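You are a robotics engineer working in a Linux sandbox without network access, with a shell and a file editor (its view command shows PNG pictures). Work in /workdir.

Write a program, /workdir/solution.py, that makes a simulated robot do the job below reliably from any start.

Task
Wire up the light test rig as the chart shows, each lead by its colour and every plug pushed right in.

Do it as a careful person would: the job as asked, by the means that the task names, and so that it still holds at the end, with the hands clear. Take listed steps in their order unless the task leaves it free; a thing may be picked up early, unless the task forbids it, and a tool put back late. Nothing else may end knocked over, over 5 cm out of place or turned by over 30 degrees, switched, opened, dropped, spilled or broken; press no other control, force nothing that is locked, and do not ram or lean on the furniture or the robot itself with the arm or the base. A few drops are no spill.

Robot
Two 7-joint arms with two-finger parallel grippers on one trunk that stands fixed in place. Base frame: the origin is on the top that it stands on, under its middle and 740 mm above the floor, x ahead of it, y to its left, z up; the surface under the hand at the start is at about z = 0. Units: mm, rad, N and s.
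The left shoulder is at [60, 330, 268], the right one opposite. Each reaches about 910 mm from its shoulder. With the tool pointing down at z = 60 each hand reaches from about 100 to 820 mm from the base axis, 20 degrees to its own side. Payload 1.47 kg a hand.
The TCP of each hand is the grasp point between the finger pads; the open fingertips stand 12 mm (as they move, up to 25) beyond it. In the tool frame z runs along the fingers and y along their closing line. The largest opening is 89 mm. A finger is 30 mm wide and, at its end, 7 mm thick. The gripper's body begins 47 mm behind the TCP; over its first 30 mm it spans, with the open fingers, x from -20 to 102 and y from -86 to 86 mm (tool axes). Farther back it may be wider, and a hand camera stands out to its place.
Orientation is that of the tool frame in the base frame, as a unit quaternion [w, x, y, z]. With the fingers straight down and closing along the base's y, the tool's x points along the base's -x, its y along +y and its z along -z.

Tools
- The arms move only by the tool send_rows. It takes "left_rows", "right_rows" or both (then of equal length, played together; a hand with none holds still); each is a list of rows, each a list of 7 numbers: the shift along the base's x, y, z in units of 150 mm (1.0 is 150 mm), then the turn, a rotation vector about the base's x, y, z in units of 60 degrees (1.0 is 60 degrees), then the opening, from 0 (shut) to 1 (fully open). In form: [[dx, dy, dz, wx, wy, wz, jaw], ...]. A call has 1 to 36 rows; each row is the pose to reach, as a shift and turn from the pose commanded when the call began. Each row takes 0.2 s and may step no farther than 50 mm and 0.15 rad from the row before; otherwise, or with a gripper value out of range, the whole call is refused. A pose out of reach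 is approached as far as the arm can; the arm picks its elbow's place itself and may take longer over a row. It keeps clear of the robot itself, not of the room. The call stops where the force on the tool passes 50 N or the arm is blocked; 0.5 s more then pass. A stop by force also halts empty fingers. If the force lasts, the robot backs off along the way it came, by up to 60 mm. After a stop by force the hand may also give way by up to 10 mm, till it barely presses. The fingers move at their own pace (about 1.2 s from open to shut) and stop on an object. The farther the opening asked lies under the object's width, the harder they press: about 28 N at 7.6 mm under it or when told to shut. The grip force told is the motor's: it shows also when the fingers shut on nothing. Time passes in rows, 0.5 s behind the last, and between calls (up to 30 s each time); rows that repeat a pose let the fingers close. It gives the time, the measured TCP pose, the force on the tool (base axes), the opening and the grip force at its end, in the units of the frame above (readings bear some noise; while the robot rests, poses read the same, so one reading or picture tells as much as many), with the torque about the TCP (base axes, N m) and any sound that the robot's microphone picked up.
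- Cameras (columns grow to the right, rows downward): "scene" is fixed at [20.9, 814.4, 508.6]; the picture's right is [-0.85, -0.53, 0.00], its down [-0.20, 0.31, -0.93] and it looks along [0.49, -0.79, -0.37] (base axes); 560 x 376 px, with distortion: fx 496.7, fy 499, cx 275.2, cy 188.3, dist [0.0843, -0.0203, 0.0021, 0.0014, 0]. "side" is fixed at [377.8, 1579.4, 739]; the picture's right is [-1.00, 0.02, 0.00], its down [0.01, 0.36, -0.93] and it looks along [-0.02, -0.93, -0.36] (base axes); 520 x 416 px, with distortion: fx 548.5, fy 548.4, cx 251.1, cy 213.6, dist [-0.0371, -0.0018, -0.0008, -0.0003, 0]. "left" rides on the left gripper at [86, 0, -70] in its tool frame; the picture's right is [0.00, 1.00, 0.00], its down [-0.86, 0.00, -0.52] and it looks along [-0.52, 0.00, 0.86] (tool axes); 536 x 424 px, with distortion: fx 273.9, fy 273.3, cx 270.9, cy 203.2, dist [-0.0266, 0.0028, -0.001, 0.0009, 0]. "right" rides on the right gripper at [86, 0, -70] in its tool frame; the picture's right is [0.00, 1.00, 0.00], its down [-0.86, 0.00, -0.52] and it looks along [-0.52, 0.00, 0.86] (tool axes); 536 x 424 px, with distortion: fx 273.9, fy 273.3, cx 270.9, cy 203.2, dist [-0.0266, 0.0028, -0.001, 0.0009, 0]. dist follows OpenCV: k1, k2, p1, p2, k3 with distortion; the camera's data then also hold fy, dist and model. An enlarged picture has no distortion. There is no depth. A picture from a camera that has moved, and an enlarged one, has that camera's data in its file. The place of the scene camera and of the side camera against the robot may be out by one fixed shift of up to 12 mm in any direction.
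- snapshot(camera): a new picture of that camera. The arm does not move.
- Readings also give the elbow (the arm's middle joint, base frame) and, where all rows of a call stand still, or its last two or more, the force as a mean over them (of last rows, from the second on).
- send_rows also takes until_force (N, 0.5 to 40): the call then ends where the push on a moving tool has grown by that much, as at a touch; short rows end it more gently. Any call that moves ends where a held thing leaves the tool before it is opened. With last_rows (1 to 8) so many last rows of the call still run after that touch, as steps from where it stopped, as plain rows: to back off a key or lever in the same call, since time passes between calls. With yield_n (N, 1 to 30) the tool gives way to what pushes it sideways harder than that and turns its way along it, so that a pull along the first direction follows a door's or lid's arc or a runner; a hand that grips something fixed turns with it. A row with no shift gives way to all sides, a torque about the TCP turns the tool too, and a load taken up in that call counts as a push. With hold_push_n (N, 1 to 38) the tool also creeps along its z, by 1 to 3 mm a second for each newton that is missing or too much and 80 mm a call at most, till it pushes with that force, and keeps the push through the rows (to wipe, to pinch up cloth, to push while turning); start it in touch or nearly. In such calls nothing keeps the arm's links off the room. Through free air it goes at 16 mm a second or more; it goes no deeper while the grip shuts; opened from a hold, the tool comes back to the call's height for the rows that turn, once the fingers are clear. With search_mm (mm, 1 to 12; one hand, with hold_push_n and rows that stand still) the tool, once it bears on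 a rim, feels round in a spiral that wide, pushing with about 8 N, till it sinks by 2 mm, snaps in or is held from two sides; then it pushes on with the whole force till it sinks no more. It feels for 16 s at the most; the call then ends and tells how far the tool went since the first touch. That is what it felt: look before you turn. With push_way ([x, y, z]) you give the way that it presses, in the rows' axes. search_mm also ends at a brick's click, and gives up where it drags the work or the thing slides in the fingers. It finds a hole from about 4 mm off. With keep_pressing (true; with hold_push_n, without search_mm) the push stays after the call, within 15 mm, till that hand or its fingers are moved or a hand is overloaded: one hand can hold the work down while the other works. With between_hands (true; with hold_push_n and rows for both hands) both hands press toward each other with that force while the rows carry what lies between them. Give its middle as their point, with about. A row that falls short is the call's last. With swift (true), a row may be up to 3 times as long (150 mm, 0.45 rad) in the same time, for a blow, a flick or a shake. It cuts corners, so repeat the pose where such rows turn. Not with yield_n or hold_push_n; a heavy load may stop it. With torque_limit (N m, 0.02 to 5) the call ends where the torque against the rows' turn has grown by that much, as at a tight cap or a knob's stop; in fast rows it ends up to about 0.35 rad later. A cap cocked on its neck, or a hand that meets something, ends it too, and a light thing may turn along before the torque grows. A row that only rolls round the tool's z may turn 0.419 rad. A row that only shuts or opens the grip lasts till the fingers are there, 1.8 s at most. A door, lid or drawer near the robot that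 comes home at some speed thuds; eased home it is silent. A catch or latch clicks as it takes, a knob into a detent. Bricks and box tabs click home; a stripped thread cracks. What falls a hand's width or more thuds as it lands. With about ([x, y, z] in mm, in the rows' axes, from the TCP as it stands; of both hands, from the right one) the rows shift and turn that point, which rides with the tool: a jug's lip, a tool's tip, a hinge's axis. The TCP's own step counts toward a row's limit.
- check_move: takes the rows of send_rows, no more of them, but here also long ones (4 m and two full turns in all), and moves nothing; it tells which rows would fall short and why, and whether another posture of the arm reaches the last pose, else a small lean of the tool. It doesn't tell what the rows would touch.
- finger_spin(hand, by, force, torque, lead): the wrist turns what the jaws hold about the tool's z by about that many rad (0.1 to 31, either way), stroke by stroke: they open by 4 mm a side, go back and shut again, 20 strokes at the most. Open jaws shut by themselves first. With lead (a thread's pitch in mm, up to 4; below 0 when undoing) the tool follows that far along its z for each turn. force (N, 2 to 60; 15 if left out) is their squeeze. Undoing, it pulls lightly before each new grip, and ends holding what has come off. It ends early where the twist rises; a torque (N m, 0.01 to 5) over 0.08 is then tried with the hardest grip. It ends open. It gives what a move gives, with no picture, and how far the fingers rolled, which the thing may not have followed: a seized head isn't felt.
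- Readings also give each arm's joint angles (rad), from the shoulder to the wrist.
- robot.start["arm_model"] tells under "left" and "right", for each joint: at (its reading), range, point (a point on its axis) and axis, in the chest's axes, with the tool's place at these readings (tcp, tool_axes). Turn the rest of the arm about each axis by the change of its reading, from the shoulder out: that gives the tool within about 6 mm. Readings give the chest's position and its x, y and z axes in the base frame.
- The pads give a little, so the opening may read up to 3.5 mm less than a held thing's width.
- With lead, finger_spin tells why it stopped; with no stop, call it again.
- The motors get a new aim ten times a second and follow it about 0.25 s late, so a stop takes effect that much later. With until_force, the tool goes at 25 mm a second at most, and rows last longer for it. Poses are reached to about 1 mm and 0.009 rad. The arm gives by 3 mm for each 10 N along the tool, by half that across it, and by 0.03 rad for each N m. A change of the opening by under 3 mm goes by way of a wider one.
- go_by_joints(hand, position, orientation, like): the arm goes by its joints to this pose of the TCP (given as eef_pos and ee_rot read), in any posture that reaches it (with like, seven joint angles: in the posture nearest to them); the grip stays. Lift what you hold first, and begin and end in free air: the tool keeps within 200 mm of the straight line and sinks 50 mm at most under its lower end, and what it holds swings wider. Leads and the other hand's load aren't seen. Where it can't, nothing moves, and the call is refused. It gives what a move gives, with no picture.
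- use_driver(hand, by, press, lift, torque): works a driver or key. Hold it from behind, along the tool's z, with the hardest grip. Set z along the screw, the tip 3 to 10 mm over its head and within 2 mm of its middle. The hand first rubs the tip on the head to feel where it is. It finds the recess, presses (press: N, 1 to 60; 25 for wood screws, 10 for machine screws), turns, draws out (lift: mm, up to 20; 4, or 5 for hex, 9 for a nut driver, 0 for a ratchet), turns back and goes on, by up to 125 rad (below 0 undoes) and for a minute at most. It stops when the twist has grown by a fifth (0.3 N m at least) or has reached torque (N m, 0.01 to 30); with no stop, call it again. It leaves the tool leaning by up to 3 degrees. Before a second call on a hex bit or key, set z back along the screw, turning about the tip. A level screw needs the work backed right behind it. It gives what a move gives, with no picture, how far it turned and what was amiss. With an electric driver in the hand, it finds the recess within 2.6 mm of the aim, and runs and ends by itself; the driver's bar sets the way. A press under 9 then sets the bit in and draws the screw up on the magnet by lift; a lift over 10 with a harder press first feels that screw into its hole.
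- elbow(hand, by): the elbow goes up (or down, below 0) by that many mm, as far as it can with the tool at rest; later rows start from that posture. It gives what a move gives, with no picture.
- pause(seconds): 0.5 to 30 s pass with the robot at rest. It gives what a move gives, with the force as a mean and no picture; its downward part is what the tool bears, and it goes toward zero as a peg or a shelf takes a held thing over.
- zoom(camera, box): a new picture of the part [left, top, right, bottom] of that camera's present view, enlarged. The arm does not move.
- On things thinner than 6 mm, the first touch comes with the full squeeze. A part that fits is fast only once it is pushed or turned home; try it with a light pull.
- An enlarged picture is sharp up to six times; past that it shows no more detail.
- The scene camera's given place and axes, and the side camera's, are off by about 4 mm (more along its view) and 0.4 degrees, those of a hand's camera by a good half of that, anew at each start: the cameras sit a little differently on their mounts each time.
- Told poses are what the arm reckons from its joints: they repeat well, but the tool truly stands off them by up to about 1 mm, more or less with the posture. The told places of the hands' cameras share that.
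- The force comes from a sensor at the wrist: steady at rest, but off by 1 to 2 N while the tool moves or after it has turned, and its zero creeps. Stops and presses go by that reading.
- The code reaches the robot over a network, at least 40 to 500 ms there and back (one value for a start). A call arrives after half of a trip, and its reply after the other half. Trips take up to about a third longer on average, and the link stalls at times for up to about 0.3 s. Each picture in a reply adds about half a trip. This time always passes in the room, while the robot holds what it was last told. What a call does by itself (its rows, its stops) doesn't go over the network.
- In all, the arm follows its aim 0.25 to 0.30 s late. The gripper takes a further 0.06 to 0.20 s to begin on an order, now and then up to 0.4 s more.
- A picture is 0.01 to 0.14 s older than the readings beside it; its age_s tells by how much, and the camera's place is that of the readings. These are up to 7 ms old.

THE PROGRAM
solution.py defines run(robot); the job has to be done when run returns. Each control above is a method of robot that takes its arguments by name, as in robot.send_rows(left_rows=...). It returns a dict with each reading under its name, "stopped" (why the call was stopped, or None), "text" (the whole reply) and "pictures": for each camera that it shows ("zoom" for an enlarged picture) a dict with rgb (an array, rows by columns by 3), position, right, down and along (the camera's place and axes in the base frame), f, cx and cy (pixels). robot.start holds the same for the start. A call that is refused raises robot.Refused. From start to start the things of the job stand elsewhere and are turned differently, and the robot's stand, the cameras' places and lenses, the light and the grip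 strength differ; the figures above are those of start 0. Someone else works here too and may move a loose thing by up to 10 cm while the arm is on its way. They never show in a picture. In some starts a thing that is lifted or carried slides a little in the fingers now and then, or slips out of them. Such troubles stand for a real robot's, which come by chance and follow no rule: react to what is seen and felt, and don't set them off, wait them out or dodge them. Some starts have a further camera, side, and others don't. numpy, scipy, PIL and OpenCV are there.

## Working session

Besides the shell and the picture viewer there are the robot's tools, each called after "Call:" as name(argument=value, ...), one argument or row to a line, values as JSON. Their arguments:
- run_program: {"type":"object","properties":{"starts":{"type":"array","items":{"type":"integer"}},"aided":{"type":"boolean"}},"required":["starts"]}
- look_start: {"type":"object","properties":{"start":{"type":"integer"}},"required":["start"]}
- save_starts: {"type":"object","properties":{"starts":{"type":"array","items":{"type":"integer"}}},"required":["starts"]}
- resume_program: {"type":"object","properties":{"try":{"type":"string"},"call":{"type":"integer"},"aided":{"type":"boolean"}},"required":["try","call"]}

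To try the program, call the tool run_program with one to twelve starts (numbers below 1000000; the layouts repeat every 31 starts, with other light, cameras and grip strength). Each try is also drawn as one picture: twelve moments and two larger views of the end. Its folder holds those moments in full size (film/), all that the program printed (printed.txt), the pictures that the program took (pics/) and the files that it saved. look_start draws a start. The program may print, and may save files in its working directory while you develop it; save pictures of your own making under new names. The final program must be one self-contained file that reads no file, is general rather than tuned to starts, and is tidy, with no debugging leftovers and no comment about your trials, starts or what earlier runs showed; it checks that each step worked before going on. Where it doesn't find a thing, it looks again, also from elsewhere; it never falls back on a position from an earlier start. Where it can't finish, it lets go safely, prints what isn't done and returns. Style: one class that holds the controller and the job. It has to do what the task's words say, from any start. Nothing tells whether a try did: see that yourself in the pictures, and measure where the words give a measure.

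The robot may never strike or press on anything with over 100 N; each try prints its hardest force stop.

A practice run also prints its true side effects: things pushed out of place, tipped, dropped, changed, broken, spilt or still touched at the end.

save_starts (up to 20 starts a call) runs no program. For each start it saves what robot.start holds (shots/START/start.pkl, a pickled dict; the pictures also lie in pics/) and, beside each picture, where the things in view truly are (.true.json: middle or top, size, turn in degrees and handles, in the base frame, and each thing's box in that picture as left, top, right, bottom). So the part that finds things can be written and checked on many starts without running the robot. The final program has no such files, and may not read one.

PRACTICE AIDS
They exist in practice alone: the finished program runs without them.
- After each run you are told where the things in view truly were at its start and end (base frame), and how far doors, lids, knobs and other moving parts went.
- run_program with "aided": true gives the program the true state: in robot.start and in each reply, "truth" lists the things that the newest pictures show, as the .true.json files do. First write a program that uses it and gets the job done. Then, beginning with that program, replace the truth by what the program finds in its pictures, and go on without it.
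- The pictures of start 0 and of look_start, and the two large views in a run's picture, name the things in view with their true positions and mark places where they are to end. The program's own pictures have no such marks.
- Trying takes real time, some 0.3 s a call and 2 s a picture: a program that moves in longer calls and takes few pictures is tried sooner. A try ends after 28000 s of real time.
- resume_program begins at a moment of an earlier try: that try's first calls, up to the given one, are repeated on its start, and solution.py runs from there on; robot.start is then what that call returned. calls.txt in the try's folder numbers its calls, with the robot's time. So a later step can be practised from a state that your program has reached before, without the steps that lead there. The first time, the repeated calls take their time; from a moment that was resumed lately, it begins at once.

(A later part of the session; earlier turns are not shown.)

View /workdir/tmp/a.png

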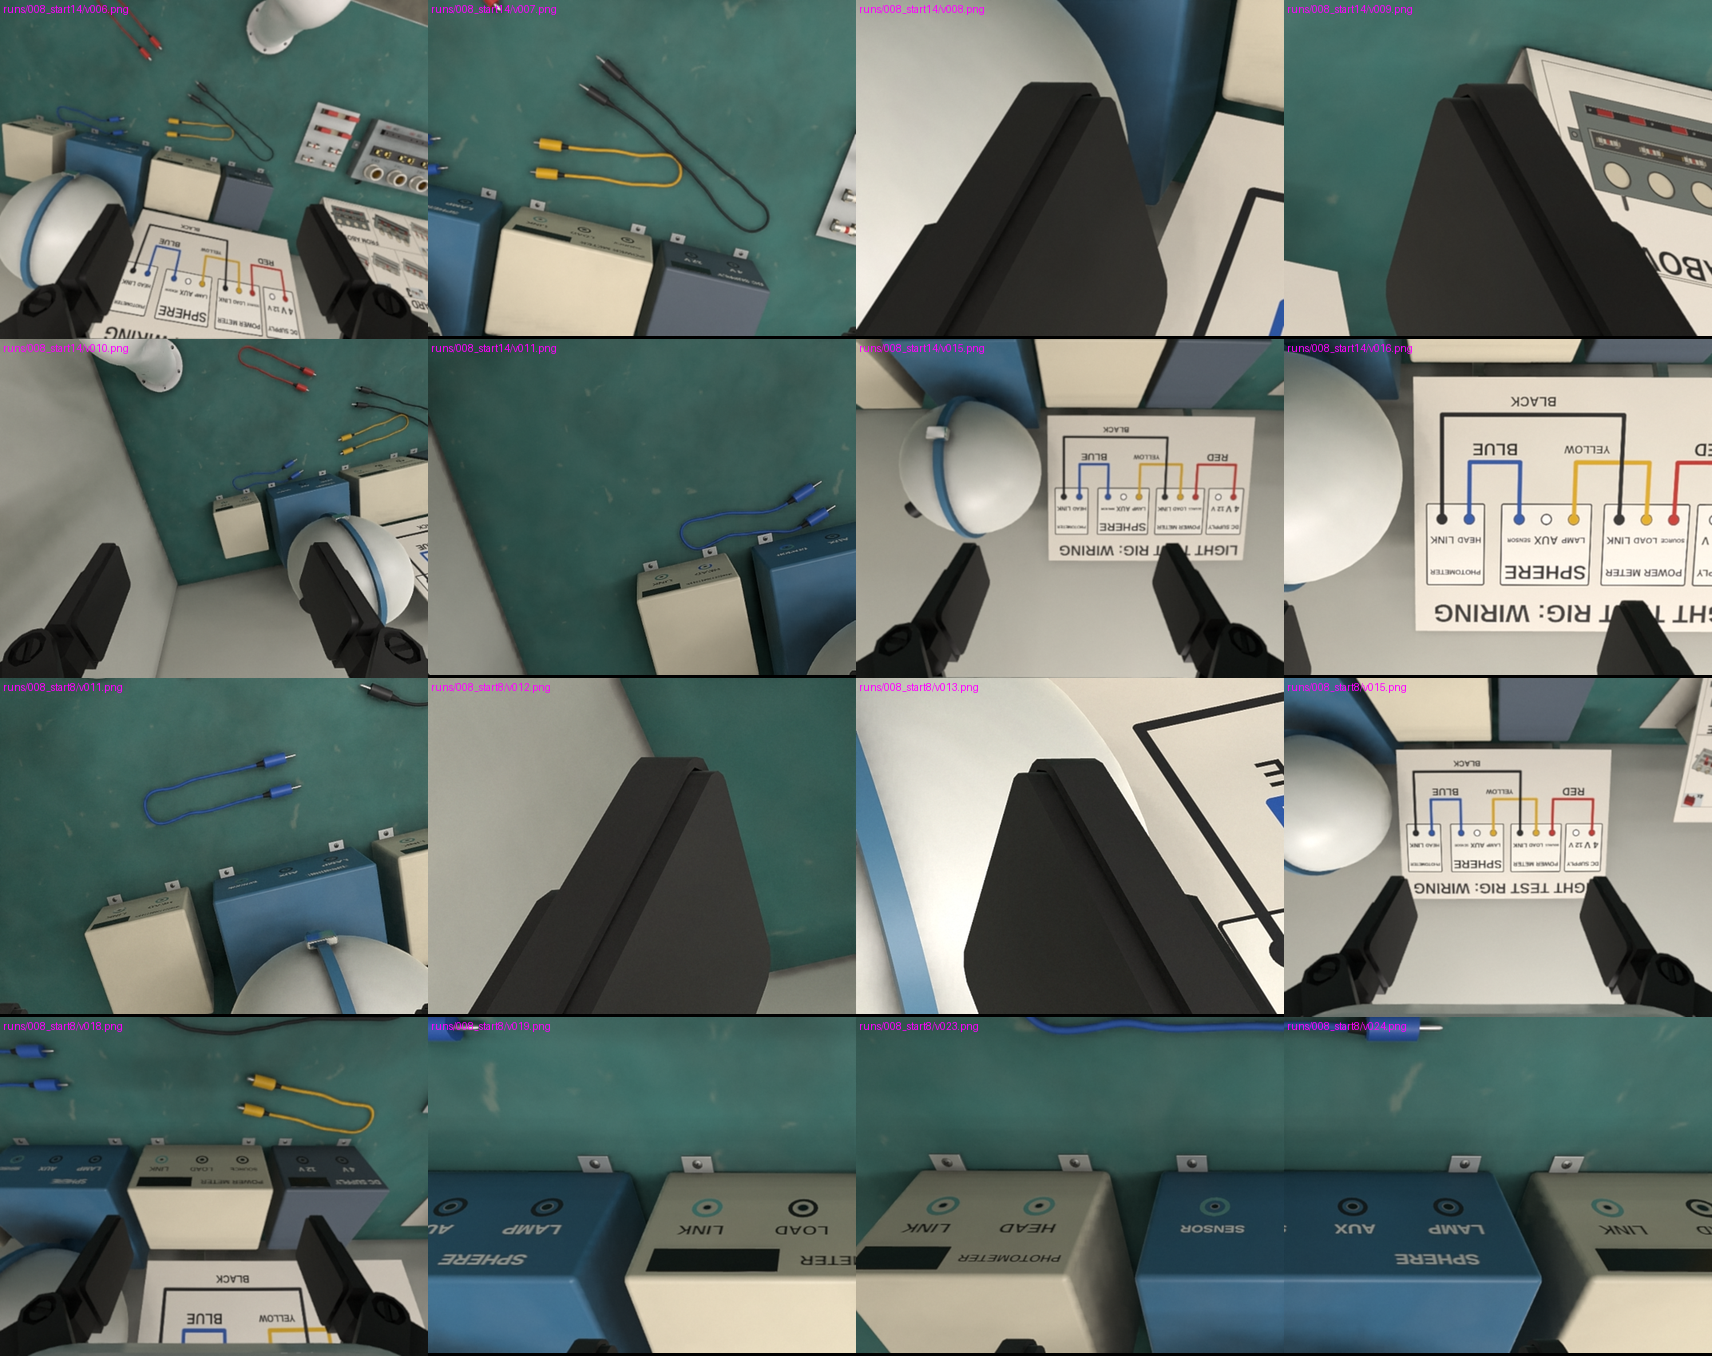

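```bash
cd /workdir && cat dev/p1.py && cat dev/hooks.py && ls runs && tail -60 solution.py
```

```text
"""Wire up the light test rig as its chart shows.

The hands look down on the bench to find the row of instruments, read the chart and locate the
sockets. Each plug is then pinched by its barrel, lined up by the hand's camera and pushed in
until it snaps and sits flush. A plug that cannot be pinched where it lies is first laid in the clear.

A pose is [x, y, z, yaw, tilt, roll] (mm, degrees) of the grip point between the fingertips. Yaw is
where a held plug points, tilt swings the fingers toward its pin, roll turns the hand about its axis.
"""
import itertools
from types import SimpleNamespace as Item

import cv2
import numpy as np
from scipy import ndimage
from scipy.spatial.transform import Rotation

HANDS = ("left", "right")
DOWN = np.diag([-1.0, 1.0, -1.0])
UP = np.array([0.0, 0.0, 1.0])
PARK = {"left": (300, 240, 550, 14, -12, 0), "right": (300, -240, 550, -14, -12, 0)}

# Gripper, in mm.
FULL_OPEN = 88.8
GRIP_DEPTH = 19.5
TILT = 6.0

# The rig's dimensions, in mm; depths count from the instruments' front faces.
BOX_HEIGHT = 104.0
SPHERE_SOCKET, SPHERE_DEPTH, SPHERE_HEIGHT, SPHERE_RADIUS = 6, 143.0, 255.0, 130.0
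CHART_DEPTH = 140.0
WALL_BEYOND_LAST_SOCKET = 240.0

# Colours as (log red/green, log blue/green).
TINTS = {"table": (-0.45, -0.06), "red": (1.0, -0.07), "yellow": (0.22, -1.15), "blue": (-0.48, 0.55),
         "black": (-0.03, 0.0)}


class WiringJob:
    """The arms' controller, the vision and the job itself."""

    class Setback(Exception):
        """A step did not work out; the job looks again and carries on from what it sees."""

    def __init__(self, robot):
        self.robot = robot
        self.state = robot.start
        self.aim = {hand: self.tool(hand) for hand in HANDS}
        self.opening = {hand: FULL_OPEN for hand in HANDS}
        self.arms = {hand: self.arm_model(robot.start, hand) for hand in HANDS}
        self.face = None
        self.sockets = []
        self.lens_shift = {hand: np.zeros(3) for hand in HANDS}

    # ------------------------------------------------------------------ poses and kinematics

    @staticmethod
    def heading(yaw):
        return np.array([np.cos(np.radians(yaw)), np.sin(np.radians(yaw)), 0.0])

    @staticmethod
    def wrap(angle):
        return (angle + 180.0) % 360.0 - 180.0

    @staticmethod
    def shifted(pose, shift):
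        return np.r_[pose[:3] + shift, pose[3:]]

    @staticmethod
    def frame(pose):
        """The TCP and the tool's axes at a pose."""
        axes = Rotation.from_euler("ZXY", [pose[3], pose[5], -pose[4]], degrees=True).as_matrix() @ DOWN
        return pose[:3] - GRIP_DEPTH * axes[:, 2], axes

    @staticmethod
    def pose_of(tcp, axes):
        yaw, roll, pitch = Rotation.from_matrix(axes @ DOWN).as_euler("ZXY", degrees=True)
        return np.r_[tcp + GRIP_DEPTH * axes[:, 2], yaw, -pitch, roll]

    def tool(self, hand):
        """The measured TCP and tool axes."""
        axes = Rotation.from_quat(np.roll(self.state[hand + "_ee_rot"], -1)).as_matrix()
        return np.array(self.state[hand + "_eef_pos"], float), axes

    def pose(self, hand):
        return self.pose_of(*self.tool(hand))

    def joints(self, hand):
        return np.array(self.state[hand + "_joint angles"], float)

    @staticmethod
    def arm_model(start, hand):
        model, chest = start["arm_model"][hand], np.array(start["chest position"])
        axis = np.array(model["axis"], float)
        return Item(at=np.array(model["at"]), limits=np.array(model["range"]).T,
                    point=np.array(model["point"]) + chest, axis=axis / np.linalg.norm(axis, axis=1)[:, None],
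                    tcp=np.array(model["tcp"]) + chest, tool_axes=np.array(model["tool_axes"]).T)

    def forward(self, hand, joints):
        """The TCP, the tool's axes, and a point and the axis of each joint."""
        arm = self.arms[hand]
        turn, shift = np.eye(3), np.zeros(3)
        points, axes = np.empty((7, 3)), np.empty((7, 3))
        for k, spin in enumerate(arm.axis * (joints - arm.at)[:, None]):
            points[k], axes[k] = turn @ arm.point[k] + shift, turn @ arm.axis[k]
            turn = turn @ cv2.Rodrigues(spin)[0]
            shift = points[k] - turn @ arm.point[k]
        return turn @ arm.tcp + shift, turn @ arm.tool_axes, points, axes

    def inverse(self, hand, joints, pose):
        """The joints that reach a nearby pose with the least motion, as the arm does; None if none do."""
        goal, goal_axes = self.frame(pose)
        low, high = self.arms[hand].limits
        for _ in range(8):
            tcp, tool_axes, points, axes = self.forward(hand, joints)
            error = np.r_[(goal - tcp) / 1000, cv2.Rodrigues(goal_axes @ tool_axes.T)[0].ravel()]
            if np.abs(error).max() < 1e-3:
                return joints
            jacobian = np.vstack([np.cross(axes, tcp - points).T / 1000, axes.T])
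            step = jacobian.T @ np.linalg.solve(jacobian @ jacobian.T + 1e-4 * np.eye(6), error)
            joints = np.clip(joints + step, low, high)
        return None

    # ------------------------------------------------------------------ keeping clear of the room

    @staticmethod
    def hand_balls(opening):
        """Balls (x, y, z, radius) in the tool frame that cover the hand above its fingertips."""
        half = [(x, opening / 2 + 9.5, z, 3) for x in (-12.5, 12.5) for z in (11, -15)]
        half += [(0, 43 + 0.43 * opening, -42 - 0.2 * opening, 10), (-18, 38, -59, 13), (18, 38, -59, 13),
                 (0, 18, -84, 36), (0, 12, -125, 38), (0, 0, -175, 42), (0, 42, -162, 12),
                 (-52, 15, -86, 5), (-52, 15, -114, 5), (93, 0, -82, 22)]
        return np.vstack([half, np.multiply(half, [1, -1, 1, 1])])

    def balls(self, hand, joints, opening):
        """Balls in the base frame that cover the hand and the wrist, and those that cover the arm."""
        tcp, tool_axes, points, axes = self.forward(hand, joints)
        near = self.hand_balls(opening)
        near[:, :3] = tcp + near[:, :3] @ tool_axes.T
        near = np.vstack([near, np.r_[tcp - 240 * tool_axes[:, 2], 54], np.r_[points[5], 75]])
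        elbow, forearm = points[3], points[3] - 75 * axes[3]
        centres = [points[2], elbow, forearm, (2 * forearm + points[5]) / 3, (elbow + 2 * points[5]) / 3]
        return near, np.c_[centres, np.full(len(centres), 62.0)]

    def depth(self, points):
        """How far points lie behind the instruments' front faces."""
        return (points - self.face.point) @ self.face.inward

    def room_gap(self, balls):
        """The least gap between the balls and the mast, the instruments, the chart and the wall."""
        centres, (x, y, z, radius) = balls[:, :3], balls.T

        def outside(*sides):
            return np.linalg.norm(np.maximum(sides, 0), axis=0) + np.minimum(np.max(sides, axis=0), 0)

        gaps = [outside(np.hypot(x, y) - 54, z - 65), outside(abs(x) - 82, abs(y) - 26, z - 130),
                outside(x - 35 + 0.2 * z, abs(y) - 25)]
        if self.face is not None:
            depth, beside = self.depth(centres), np.zeros(len(balls))
            if self.sockets:
                beside = (centres - self.sockets[SPHERE_SOCKET].point) @ self.face.along
                gaps.append((centres - self.sockets[-1].point) @ self.face.along + WALL_BEYOND_LAST_SOCKET)
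            gaps += [outside(-depth, z - BOX_HEIGHT), CHART_DEPTH - depth,
                     np.linalg.norm([depth - SPHERE_DEPTH, beside, z - SPHERE_HEIGHT], axis=0) - SPHERE_RADIUS]
        return np.min(np.min(gaps, axis=0) - radius)

    def gap(self, hand, joints, opening, other):
        """The least gap between this arm and the room, the arms' columns and the other arm's balls."""
        near, arm = self.balls(hand, joints, opening)
        both = np.vstack([near, arm])
        columns = np.array([self.arms[h].point[0][:2] for h in HANDS])
        to_columns = np.linalg.norm(near[:, None, :2] - columns, axis=2).min(axis=1)
        to_columns = np.hypot(to_columns, np.maximum(near[:, 2] - 280, 0)) - 62 - near[:, 3]
        to_other = np.linalg.norm(both[:, None, :3] - other[:, :3], axis=2) - both[:, 3:] - other[:, 3]
        return min(self.room_gap(both), to_columns.min(), to_other.min())

    def other_balls(self, hand):
        other = HANDS[1 - HANDS.index(hand)]
        return np.vstack(self.balls(other, self.joints(other), self.opening[other]))

    @staticmethod
    def steps(start, waypoints, pace=44.0):
        """Poses one row apart along straight legs; the steps shorten near the table."""
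        poses = [np.asarray(start, float)]
        for goal in waypoints:
            begin, leg = poses[-1], goal - poses[-1]
            shares = np.linspace(0, 1, 41)
            stride = np.minimum(pace, 12 + 0.35 * np.maximum(begin[2] + shares[1:] * leg[2], 0))
            rate = np.maximum(np.linalg.norm(leg[:3]) / stride, (np.linalg.norm(leg[3:]) + 0.4 * abs(leg[4])) / 8.0)
            rows = np.r_[0, np.cumsum(rate + 1e-6) / 40]
            marks = np.linspace(0, rows[-1], int(np.ceil(rows[-1])) + 1)[1:]
            poses += [begin + share * leg for share in np.interp(marks, rows, shares)]
        return poses[1:]

    def rehearse(self, hand, start, joints, waypoints, opening):
        """Play a path through the arm's model. Gives its cost and end, or None if it is not safe."""
        other, (low, high) = self.other_balls(hand), self.arms[hand].limits
        gaps, cost = [self.gap(hand, joints, opening, other)], 0.0
        least_room = min(0.06, np.minimum(joints - low, high - joints).min() - 0.01)
        for pose in self.steps(start, waypoints):
            reached = self.inverse(hand, joints, pose)
            if reached is None:
                return None
            room, swing = np.minimum(reached - low, high - reached).min(), np.abs(reached - joints).max()
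            gaps.append(self.gap(hand, reached, opening, other))
            if room < least_room or swing > 0.7 or gaps[-1] < min(3.0, gaps[0] - 1):
                return None
            cost += 1 + 10 * max(swing - 0.25, 0) + 10 * max(0.2 - room, 0) + 0.2 * max(20 - gaps[-1], 0)
            joints = reached
        if min(gaps) < min(12.0, gaps[0] - 2, gaps[-1] - 2):
            return None
        return Item(waypoints=list(waypoints), end=waypoints[-1], joints=joints, cost=cost)

    def route(self, hand, goals, opening, after=None, lead_in=(), allowed=None):
        """The cheapest safe path through lead_in and on through goals, turning either way round between
        the two. It begins where the hand is, or where the route `after` ends. None if there is none."""
        start, joints = (self.pose(hand), self.joints(hand)) if after is None else (after.end, after.joints)
        goals = [np.asarray(goal, float) for goal in goals]
        begin = lead_in[-1] if len(lead_in) else start
        turn = self.wrap(goals[0][3] - begin[3])
        turns = [turn, turn - np.copysign(360, turn)]
        height = max((begin[2] + goals[0][2]) / 2, 150)
        middle = (begin[:2] + goals[0][:2]) / 2
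        outward = middle - self.arms[hand].point[0][:2]
        detours = [None, middle + 90 * outward / np.linalg.norm(outward), middle - [70, 0], np.array([260.0, 0.0])]
        for detour in detours:
            for turn in turns:
                ahead = [goal + np.eye(6)[3] * (begin[3] + turn - goals[0][3]) for goal in goals]
                via = [] if detour is None else [np.r_[detour, height, begin[3] + turn / 2, 0, 0]]
                waypoints = [*lead_in, *via, *ahead]
                if allowed is None or all(allowed(pose) for pose in self.steps(start, waypoints)):
                    path = self.rehearse(hand, start, joints, waypoints, opening)
                    if path is not None:
                        return path
        return None

    # ------------------------------------------------------------------ moving

    def rows_to(self, hand, poses):
        tcp, axes = self.aim[hand]
        return [np.r_[(goal - tcp) / 150, Rotation.from_matrix(goal_axes @ axes.T).as_rotvec(degrees=True) / 60,
                      self.opening[hand] / FULL_OPEN].tolist() for goal, goal_axes in map(self.frame, poses)]

    def send(self, hand, poses, **options):
        """Play poses as rows and keep track of the commanded pose. Gives why it stopped, or None."""
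        for first in range(0, len(poses), 36):
            part = poses[first:first + 36]
            self.state = self.robot.send_rows(**{hand + "_rows": self.rows_to(hand, part)}, **options)
            self.aim[hand] = self.frame(part[-1])
            short = np.linalg.norm(self.tool(hand)[0] - self.aim[hand][0]) > 8
            if self.state["stopped"] or short or "hold_push_n" in options:
                self.aim[hand] = self.tool(hand)
                return self.state["stopped"] or ("the arm fell short" if short else None)
        return None

    def move(self, hand, waypoints, pace=44.0, **options):
        """Go through the waypoints; their yaw may count from any full turn."""
        start = self.pose_of(*self.aim[hand])
        start[3] += 360 * round((self.pose(hand)[3] - start[3]) / 360)
        return self.send(hand, self.steps(start, waypoints, pace), **options)

    def nudge(self, hand, pose, pace=20.0, **options):
        """A short straight move."""
        yaw = self.pose(hand)[3]
        return self.move(hand, [np.r_[pose[:3], yaw + self.wrap(pose[3] - yaw), pose[4:]]], pace, **options)

    def follow(self, hand, path):
        if path is None:
            raise self.Setback(f"no safe way for the {hand} arm")
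        stop = self.move(hand, path.waypoints)
        if stop:
            raise self.Setback(stop)

    def go(self, hand, pose):
        self.follow(hand, self.route(hand, [pose], self.opening[hand]))

    def set_opening(self, hand, opening):
        self.opening[hand] = opening
        self.send(hand, [self.pose_of(*self.aim[hand])])

    def raise_elbow(self, hand):
        """Swing the elbow up over the line from shoulder to wrist if it has drifted to one side."""
        points = self.forward(hand, self.joints(hand))[2]
        sideways = np.cross(points[5] - points[0], UP)
        if abs((points[3] - points[0]) @ sideways) > 45 * np.linalg.norm(sideways):
            self.state = self.robot.elbow(hand=hand, by=150)



import json as _json, time as _time
class Spy:
    def __init__(s, robot):
        s._r = robot; s.start = robot.start; s.Refused = robot.Refused; s.n = 0; s.job = None
        s.log = open('log.txt', 'w'); s.meta = open('meta.jsonl', 'w'); s.t0 = _time.time()
    def say(s, *a): print(*a, file=s.log, flush=True)
    def __getattr__(s, name):
        def call(**kw):
            import sys
            who = '<'.join(f.f_code.co_name for f in (sys._getframe(k) for k in (4, 3, 2)))
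            r = getattr(s._r, name)(**kw); s.n += 1
            if name in ('zoom', 'snapshot'):
                p = list(r['pictures'].values())[0]; cam = kw['camera']
                cv2.imwrite(f'v{s.n:03d}.png', p['rgb'][..., ::-1])
                m = {k: (v.tolist() if isinstance(v, np.ndarray) else v) for k, v in p.items() if k != 'rgb'}
                m.update(n=s.n, cam=cam, who=who, truth=r.get('truth'), state={k: v for k, v in s.job.state.items() if k.startswith(('left_', 'right_'))})
                print(_json.dumps(m), file=s.meta, flush=True); s.say(f'#{s.n} {name} {cam} {who}')
            elif 'clock' in r:
                h = kw.get('hand') or ('left' if 'left_rows' in kw else 'right')
                ax = Rotation.from_quat(np.roll(r[h + '_ee_rot'], -1)).as_matrix()
                extra = [l[:150] for l in r['text'].split('chest axes')[1].split('\n')[1:]]
                s.say(f"#{s.n} t={r['clock']:.1f} ({_time.time()-s.t0:.0f}) {name[:5]} {h} {who} n={len(kw.get(h+'_rows', []))} at {np.round(WiringJob.pose_of(np.array(r[h+'_eef_pos']), ax), 1).tolist()} F {r[h+'_force']} w {r[h+'_gripper_width']} g {r[h+'_grasp_force']} q {np.round(r[h+'_joint angles'],2).tolist()} {extra or ''}")
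            else: s.say(f'#{s.n}', name, r['text'], [k for k in r])
            return r
        return call
002_start0
003_start0
004_start0
005_start0
006_start0
007_start0
008_start14
008_start5
008_start6
008_start8
        stop = self.move(hand, path.waypoints)
        if stop:
            raise self.Setback(stop)

    def go(self, hand, pose):
        self.follow(hand, self.route(hand, [pose], self.opening[hand]))

    def set_opening(self, hand, opening):
        self.opening[hand] = opening
        self.send(hand, [self.pose_of(*self.aim[hand])])

    def raise_elbow(self, hand):
        """Swing the elbow up over the line from shoulder to wrist if it has drifted to one side."""
        points = self.forward(hand, self.joints(hand))[2]
        sideways = np.cross(points[5] - points[0], UP)
        if abs((points[3] - points[0]) @ sideways) > 45 * np.linalg.norm(sideways):
            self.state = self.robot.elbow(hand=hand, by=150)



import json as _json, time as _time
class Spy:
    def __init__(s, robot):
        s._r = robot; s.start = robot.start; s.Refused = robot.Refused; s.n = 0; s.job = None
        s.log = open('log.txt', 'w'); s.meta = open('meta.jsonl', 'w'); s.t0 = _time.time()
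    def say(s, *a): print(*a, file=s.log, flush=True)
    def __getattr__(s, name):
        def call(**kw):
            import sys
            who = '<'.join(f.f_code.co_name for f in (sys._getframe(k) for k in (4, 3, 2)))
            r = getattr(s._r, name)(**kw); s.n += 1
            if name in ('zoom', 'snapshot'):
                p = list(r['pictures'].values())[0]; cam = kw['camera']
                cv2.imwrite(f'v{s.n:03d}.png', p['rgb'][..., ::-1])
                m = {k: (v.tolist() if isinstance(v, np.ndarray) else v) for k, v in p.items() if k != 'rgb'}
                m.update(n=s.n, cam=cam, who=who, truth=r.get('truth'), state={k: v for k, v in s.job.state.items() if k.startswith(('left_', 'right_'))})
                print(_json.dumps(m), file=s.meta, flush=True); s.say(f'#{s.n} {name} {cam} {who}')
            elif 'clock' in r:
                h = kw.get('hand') or ('left' if 'left_rows' in kw else 'right')
                ax = Rotation.from_quat(np.roll(r[h + '_ee_rot'], -1)).as_matrix()
                extra = [l[:150] for l in r['text'].split('chest axes')[1].split('\n')[1:]]
                s.say(f"#{s.n} t={r['clock']:.1f} ({_time.time()-s.t0:.0f}) {name[:5]} {h} {who} n={len(kw.get(h+'_rows', []))} at {np.round(WiringJob.pose_of(np.array(r[h+'_eef_pos']), ax), 1).tolist()} F {r[h+'_force']} w {r[h+'_gripper_width']} g {r[h+'_grasp_force']} q {np.round(r[h+'_joint angles'],2).tolist()} {extra or ''}")
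            else: s.say(f'#{s.n}', name, r['text'], [k for k in r])
            return r
        return call
def run(robot):
    spy = Spy(robot); j = WiringJob(spy); spy.job = j
    e = robot.start['left_eef_pos']
    xf, y0 = {461.8:(456,-100),365.0:(456,100),334.2:(356,50),383.3:(406,-50)}[e[0]]
    for h in HANDS:
        j.raise_elbow(h); j.go(h, PARK[h])
    spy.check_move(left_rows=[[0,0,-1,0,0,0,1],[5,0,-1,0,0,0,1]]); spy.check_move(left_rows=[[0,0,-1,0,0,0,1]])
    for h in HANDS:
        spy.snapshot(camera=h); spy.zoom(camera=h, box=[150,70,390,260])
        spy.zoom(camera=h, box=[95,235,195,314]); spy.zoom(camera=h, box=[347,235,447,314])
    j.face = Item(point=np.array([xf,y0,0.]), inward=np.array([1.,0,0]), along=np.array([0,1.,0]), yaw=0)
    j.go('left', [max(xf-120,300),min(y0+217,160),400,0,45,0]); spy.snapshot(camera='left'); spy.zoom(camera='left', box=[150,70,450,307])
    for y in (min(y0+120,130), y0-150):
        j.go('left', [xf-100,y,230,0,12,0]); spy.snapshot(camera='left')
        spy.zoom(camera='left', box=[60,80,280,254]); spy.zoom(camera='left', box=[260,80,480,254])
```

```bash
cd /workdir && cat dev/base.py && cat tmp/mont.py && cat tmp/g.py && ls runs/008_start6 runs/008_start6/pics | head -100; nproc; free -g
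```

```text
import numpy as np, cv2, pickle, time
from scipy.spatial.transform import Rotation as Rot
from PIL import Image
DOWN = np.diag([-1.0, 1.0, -1.0])
def rz(a): return Rot.from_euler('z', a, degrees=True).as_matrix()
def ry(a): return Rot.from_euler('y', a, degrees=True).as_matrix()
def rx(a): return Rot.from_euler('x', a, degrees=True).as_matrix()
def tool(yaw, tilt): return rz(yaw) @ ry(-tilt) @ DOWN
class Base:
    def __init__(s, robot):
        s.r = robot; s.last = robot.start
        s.jaw = {h: min(1, s.last[h+'_gripper_width']/88.8) if s.last[h+'_grasp_force'] < 5 else 0.0 for h in ('left','right')}
        s.n = 0
        s.cmd = {h: s.pose(h) for h in s.jaw}
    def pose(s, h):
        q = s.last[h+'_ee_rot']
        return np.array(s.last[h+'_eef_pos'], float), Rot.from_quat([*q[1:], q[0]]).as_matrix()
    def rows(s, h, p, R, step=40, turn=0.13):
        p0, R0 = s.cmd[h]
        d = np.array(p, float) - p0; w = Rot.from_matrix(R @ R0.T).as_rotvec()
        n = int(max(1, np.ceil(np.linalg.norm(d)/step), np.ceil(np.linalg.norm(w)/turn)))
        return [[*(d*k/n/150), *(w*k/n/(np.pi/3)), s.jaw[h]] for k in range(1, n+1)]
    def move(s, h, p=None, R=None, jaw=None, step=40, hold=0, **kw):
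        p0, R0 = s.cmd[h]
        p = p0 if p is None else p; R = R0 if R is None else R
        if jaw is not None: s.jaw[h] = jaw
        rows = s.rows(h, p, R, step); rows += [rows[-1]]*hold
        s.last = s.r.send_rows(**{h+'_rows': [[float(v) for v in r] for r in rows]}, **kw)
        p1, R1 = s.pose(h)
        s.cmd[h] = (p1, R1) if s.last['stopped'] or 'hold_push_n' in kw or 'yield_n' in kw else (np.array(p,float), R)
        extra = s.last['text'].split('chest axes')[1].split('\n')[1:]
        print(f"t={s.last['clock']:.1f} {h} to {np.round(p,1)} err {np.round(p1-p,1)} rot {np.round(np.degrees(Rot.from_matrix(R1@R.T).as_rotvec()),2)} F {s.last[h+'_force']} T {s.last[h+'_ft_torque']} w {s.last[h+'_gripper_width']} g {s.last[h+'_grasp_force']} {extra}")
        return s.last
    def keep(s, name, pic, h=None):
        pic = dict(pic)
        if h: pic['tcp'], pic['R'] = s.pose(h); pic['width'] = s.last[h+'_gripper_width']
        pic['truth'] = s.last.get('truth')
        pickle.dump(pic, open(f'{s.n:03d}_{name}.pkl', 'wb')); s.n += 1
        return pic
    def snap(s, cam, name='snap'):
        r = s.r.snapshot(camera=cam)
        p = r['pictures'][cam]; 
        if 'truth' in r: s.last['truth'] = r['truth']
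        return s.keep(name, p, cam if cam in s.jaw else None)
    def zoom(s, cam, box, name='zoom'):
        r = s.r.zoom(camera=cam, box=[int(v) for v in box])
        if 'truth' in r: s.last['truth'] = r['truth']
        return s.keep(name, r['pictures']['zoom'], cam if cam in s.jaw else None)
def project(pic, P):
    d = np.asarray(P, float) - pic['position']
    z = d @ pic['along']; x = d @ pic['right']/z; y = d @ pic['down']/z
    if pic.get('dist') is not None:
        k1,k2,p1,p2,k3 = pic['dist']; r2 = x*x+y*y; g = 1+k1*r2+k2*r2**2+k3*r2**3
        x, y = x*g+2*p1*x*y+p2*(r2+2*x*x), y*g+p1*(r2+2*y*y)+2*p2*x*y
    return np.stack([pic['f']*x+pic['cx'], pic.get('fy', pic['f'])*y+pic['cy']], -1)
def rays(pic, uv):
    uv = np.asarray(uv, float)
    K = np.array([[pic['f'],0,pic['cx']],[0,pic.get('fy',pic['f']),pic['cy']],[0,0,1]])
    xy = cv2.undistortPoints(uv.reshape(-1,1,2), K, pic.get('dist')).reshape(uv.shape)
    d = xy[...,:1]*pic['right']+xy[...,1:]*pic['down']+pic['along']
    return d/np.linalg.norm(d,axis=-1,keepdims=True)
def tri(obs):
    A=np.zeros((3,3));B=np.zeros(3)
    for pic,uv in obs:
        d=rays(pic,uv);M=np.eye(3)-np.outer(d,d);A+=M;B+=M@pic['position']
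    return np.linalg.solve(A,B)
def onplane(pic,uv,ax,val):
    d=rays(pic,uv); return pic['position']+d*((val-pic['position'][ax])/d[...,ax])[...,None]
def rect(pic,o,a,b,na,nb):
    P=np.array(o,float)+np.arange(na)[None,:,None]*np.array(a,float)+np.arange(nb)[:,None,None]*np.array(b,float)
    uv=project(pic,P).astype(np.float32)
    return cv2.remap(pic['rgb'],uv[...,0],uv[...,1],cv2.INTER_CUBIC)
import sys, numpy as np
from PIL import Image, ImageDraw
def mont(files,cols,out,scale=1):
    ims=[Image.open(f).convert('RGB') if isinstance(f,str) else Image.fromarray(f) for f in files]
    ims=[i.resize((int(i.width*scale),int(i.height*scale)),Image.LANCZOS) for i in ims]
    w=max(i.width for i in ims);h=max(i.height for i in ims)
    rows=(len(ims)+cols-1)//cols
    M=Image.new('RGB',(w*cols,h*rows))
    for k,i in enumerate(ims):
        M.paste(i,((k%cols)*w,(k//cols)*h))
        if isinstance(files[k],str): ImageDraw.Draw(M).text(((k%cols)*w+3,(k//cols)*h+3),files[k][-32:],fill=(255,0,255))
    M.save(out)
if __name__=='__main__':
    mont(sys.argv[4:],int(sys.argv[2]),sys.argv[1],float(sys.argv[3]))
import sys; sys.path[:0]=['dev','tmp']
from base import *
from mont import mont
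def rect(pic,o,a,b,na,nb):
    P=np.array(o,float)+np.arange(na)[None,:,None]*np.array(a,float)+np.arange(nb)[:,None,None]*np.array(b,float)
    uv=project(pic,P).astype(np.float32)
    return cv2.remap(pic['rgb'],uv[...,0],uv[...,1],cv2.INTER_CUBIC)
if __name__=='__main__':
  ims=[]
  for s in range(16):
    d=pickle.load(open(f'shots/{s}/start.pkl','rb'))
    a=rect(d['pictures']['left'],[600,450,0],[0,-1,0],[-1,0,0],950,260)
    b=rect(d['pictures']['right'],[600,450,0],[0,-1,0],[-1,0,0],950,260)
    m=int(450-(d['left_eef_pos'][1]+d['right_eef_pos'][1])/2)
    a[:,m:]=b[:,m:]
    for x in range(350,601,50): a[min(259,600-x),::4]=255
    for y in range(-450,451,50): a[::4,450-y]=255 if y else (255,0,0)
    ims.append(a[60:])
  mont(ims,2,'tmp/a.png')
runs/008_start6:
calls.txt
film
film.png
log.txt
meta.jsonl
pics
printed.txt
solution.py
v006.png
v007.png
v008.png
v009.png
v010.png
v011.png
v012.png
v013.png
v015.png
v016.png
v018.png
v019.png
v020.png

runs/008_start6/pics:
000_left.json
000_left.png
000_right.json
000_right.png
000_scene.json
000_scene.png
000_side.json
000_side.png
007_left.json
007_left.png
008_zoom.json
008_zoom.png
009_zoom.json
009_zoom.png
010_zoom.json
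010_zoom.png
011_right.json
011_right.png
013_zoom.json
013_zoom.png
014_zoom.json
014_zoom.png
015_zoom.json
015_zoom.png
017_left.json
017_left.png
018_zoom.json
018_zoom.png
021_left.json
021_left.png
022_zoom.json
022_zoom.png
023_zoom.json
023_zoom.png
2
               total        used        free      shared  buff/cache   available
Mem:               3           0           3           0           0           3
Swap:              0           0           0
```

```bash
cd /workdir && python3 tmp/mont.py tmp/a.png 2 1.4 start0/pics/000_scene.png start0/pics/000_side.png start0/pics/000_left.png start0/pics/000_right.png; python3 tmp/mont.py tmp/b.png 4 0.9 runs/008_start14/v0{06,07,10,11,15,16,18,19,20,22,23,24}.png
```

```text
(no output)
```

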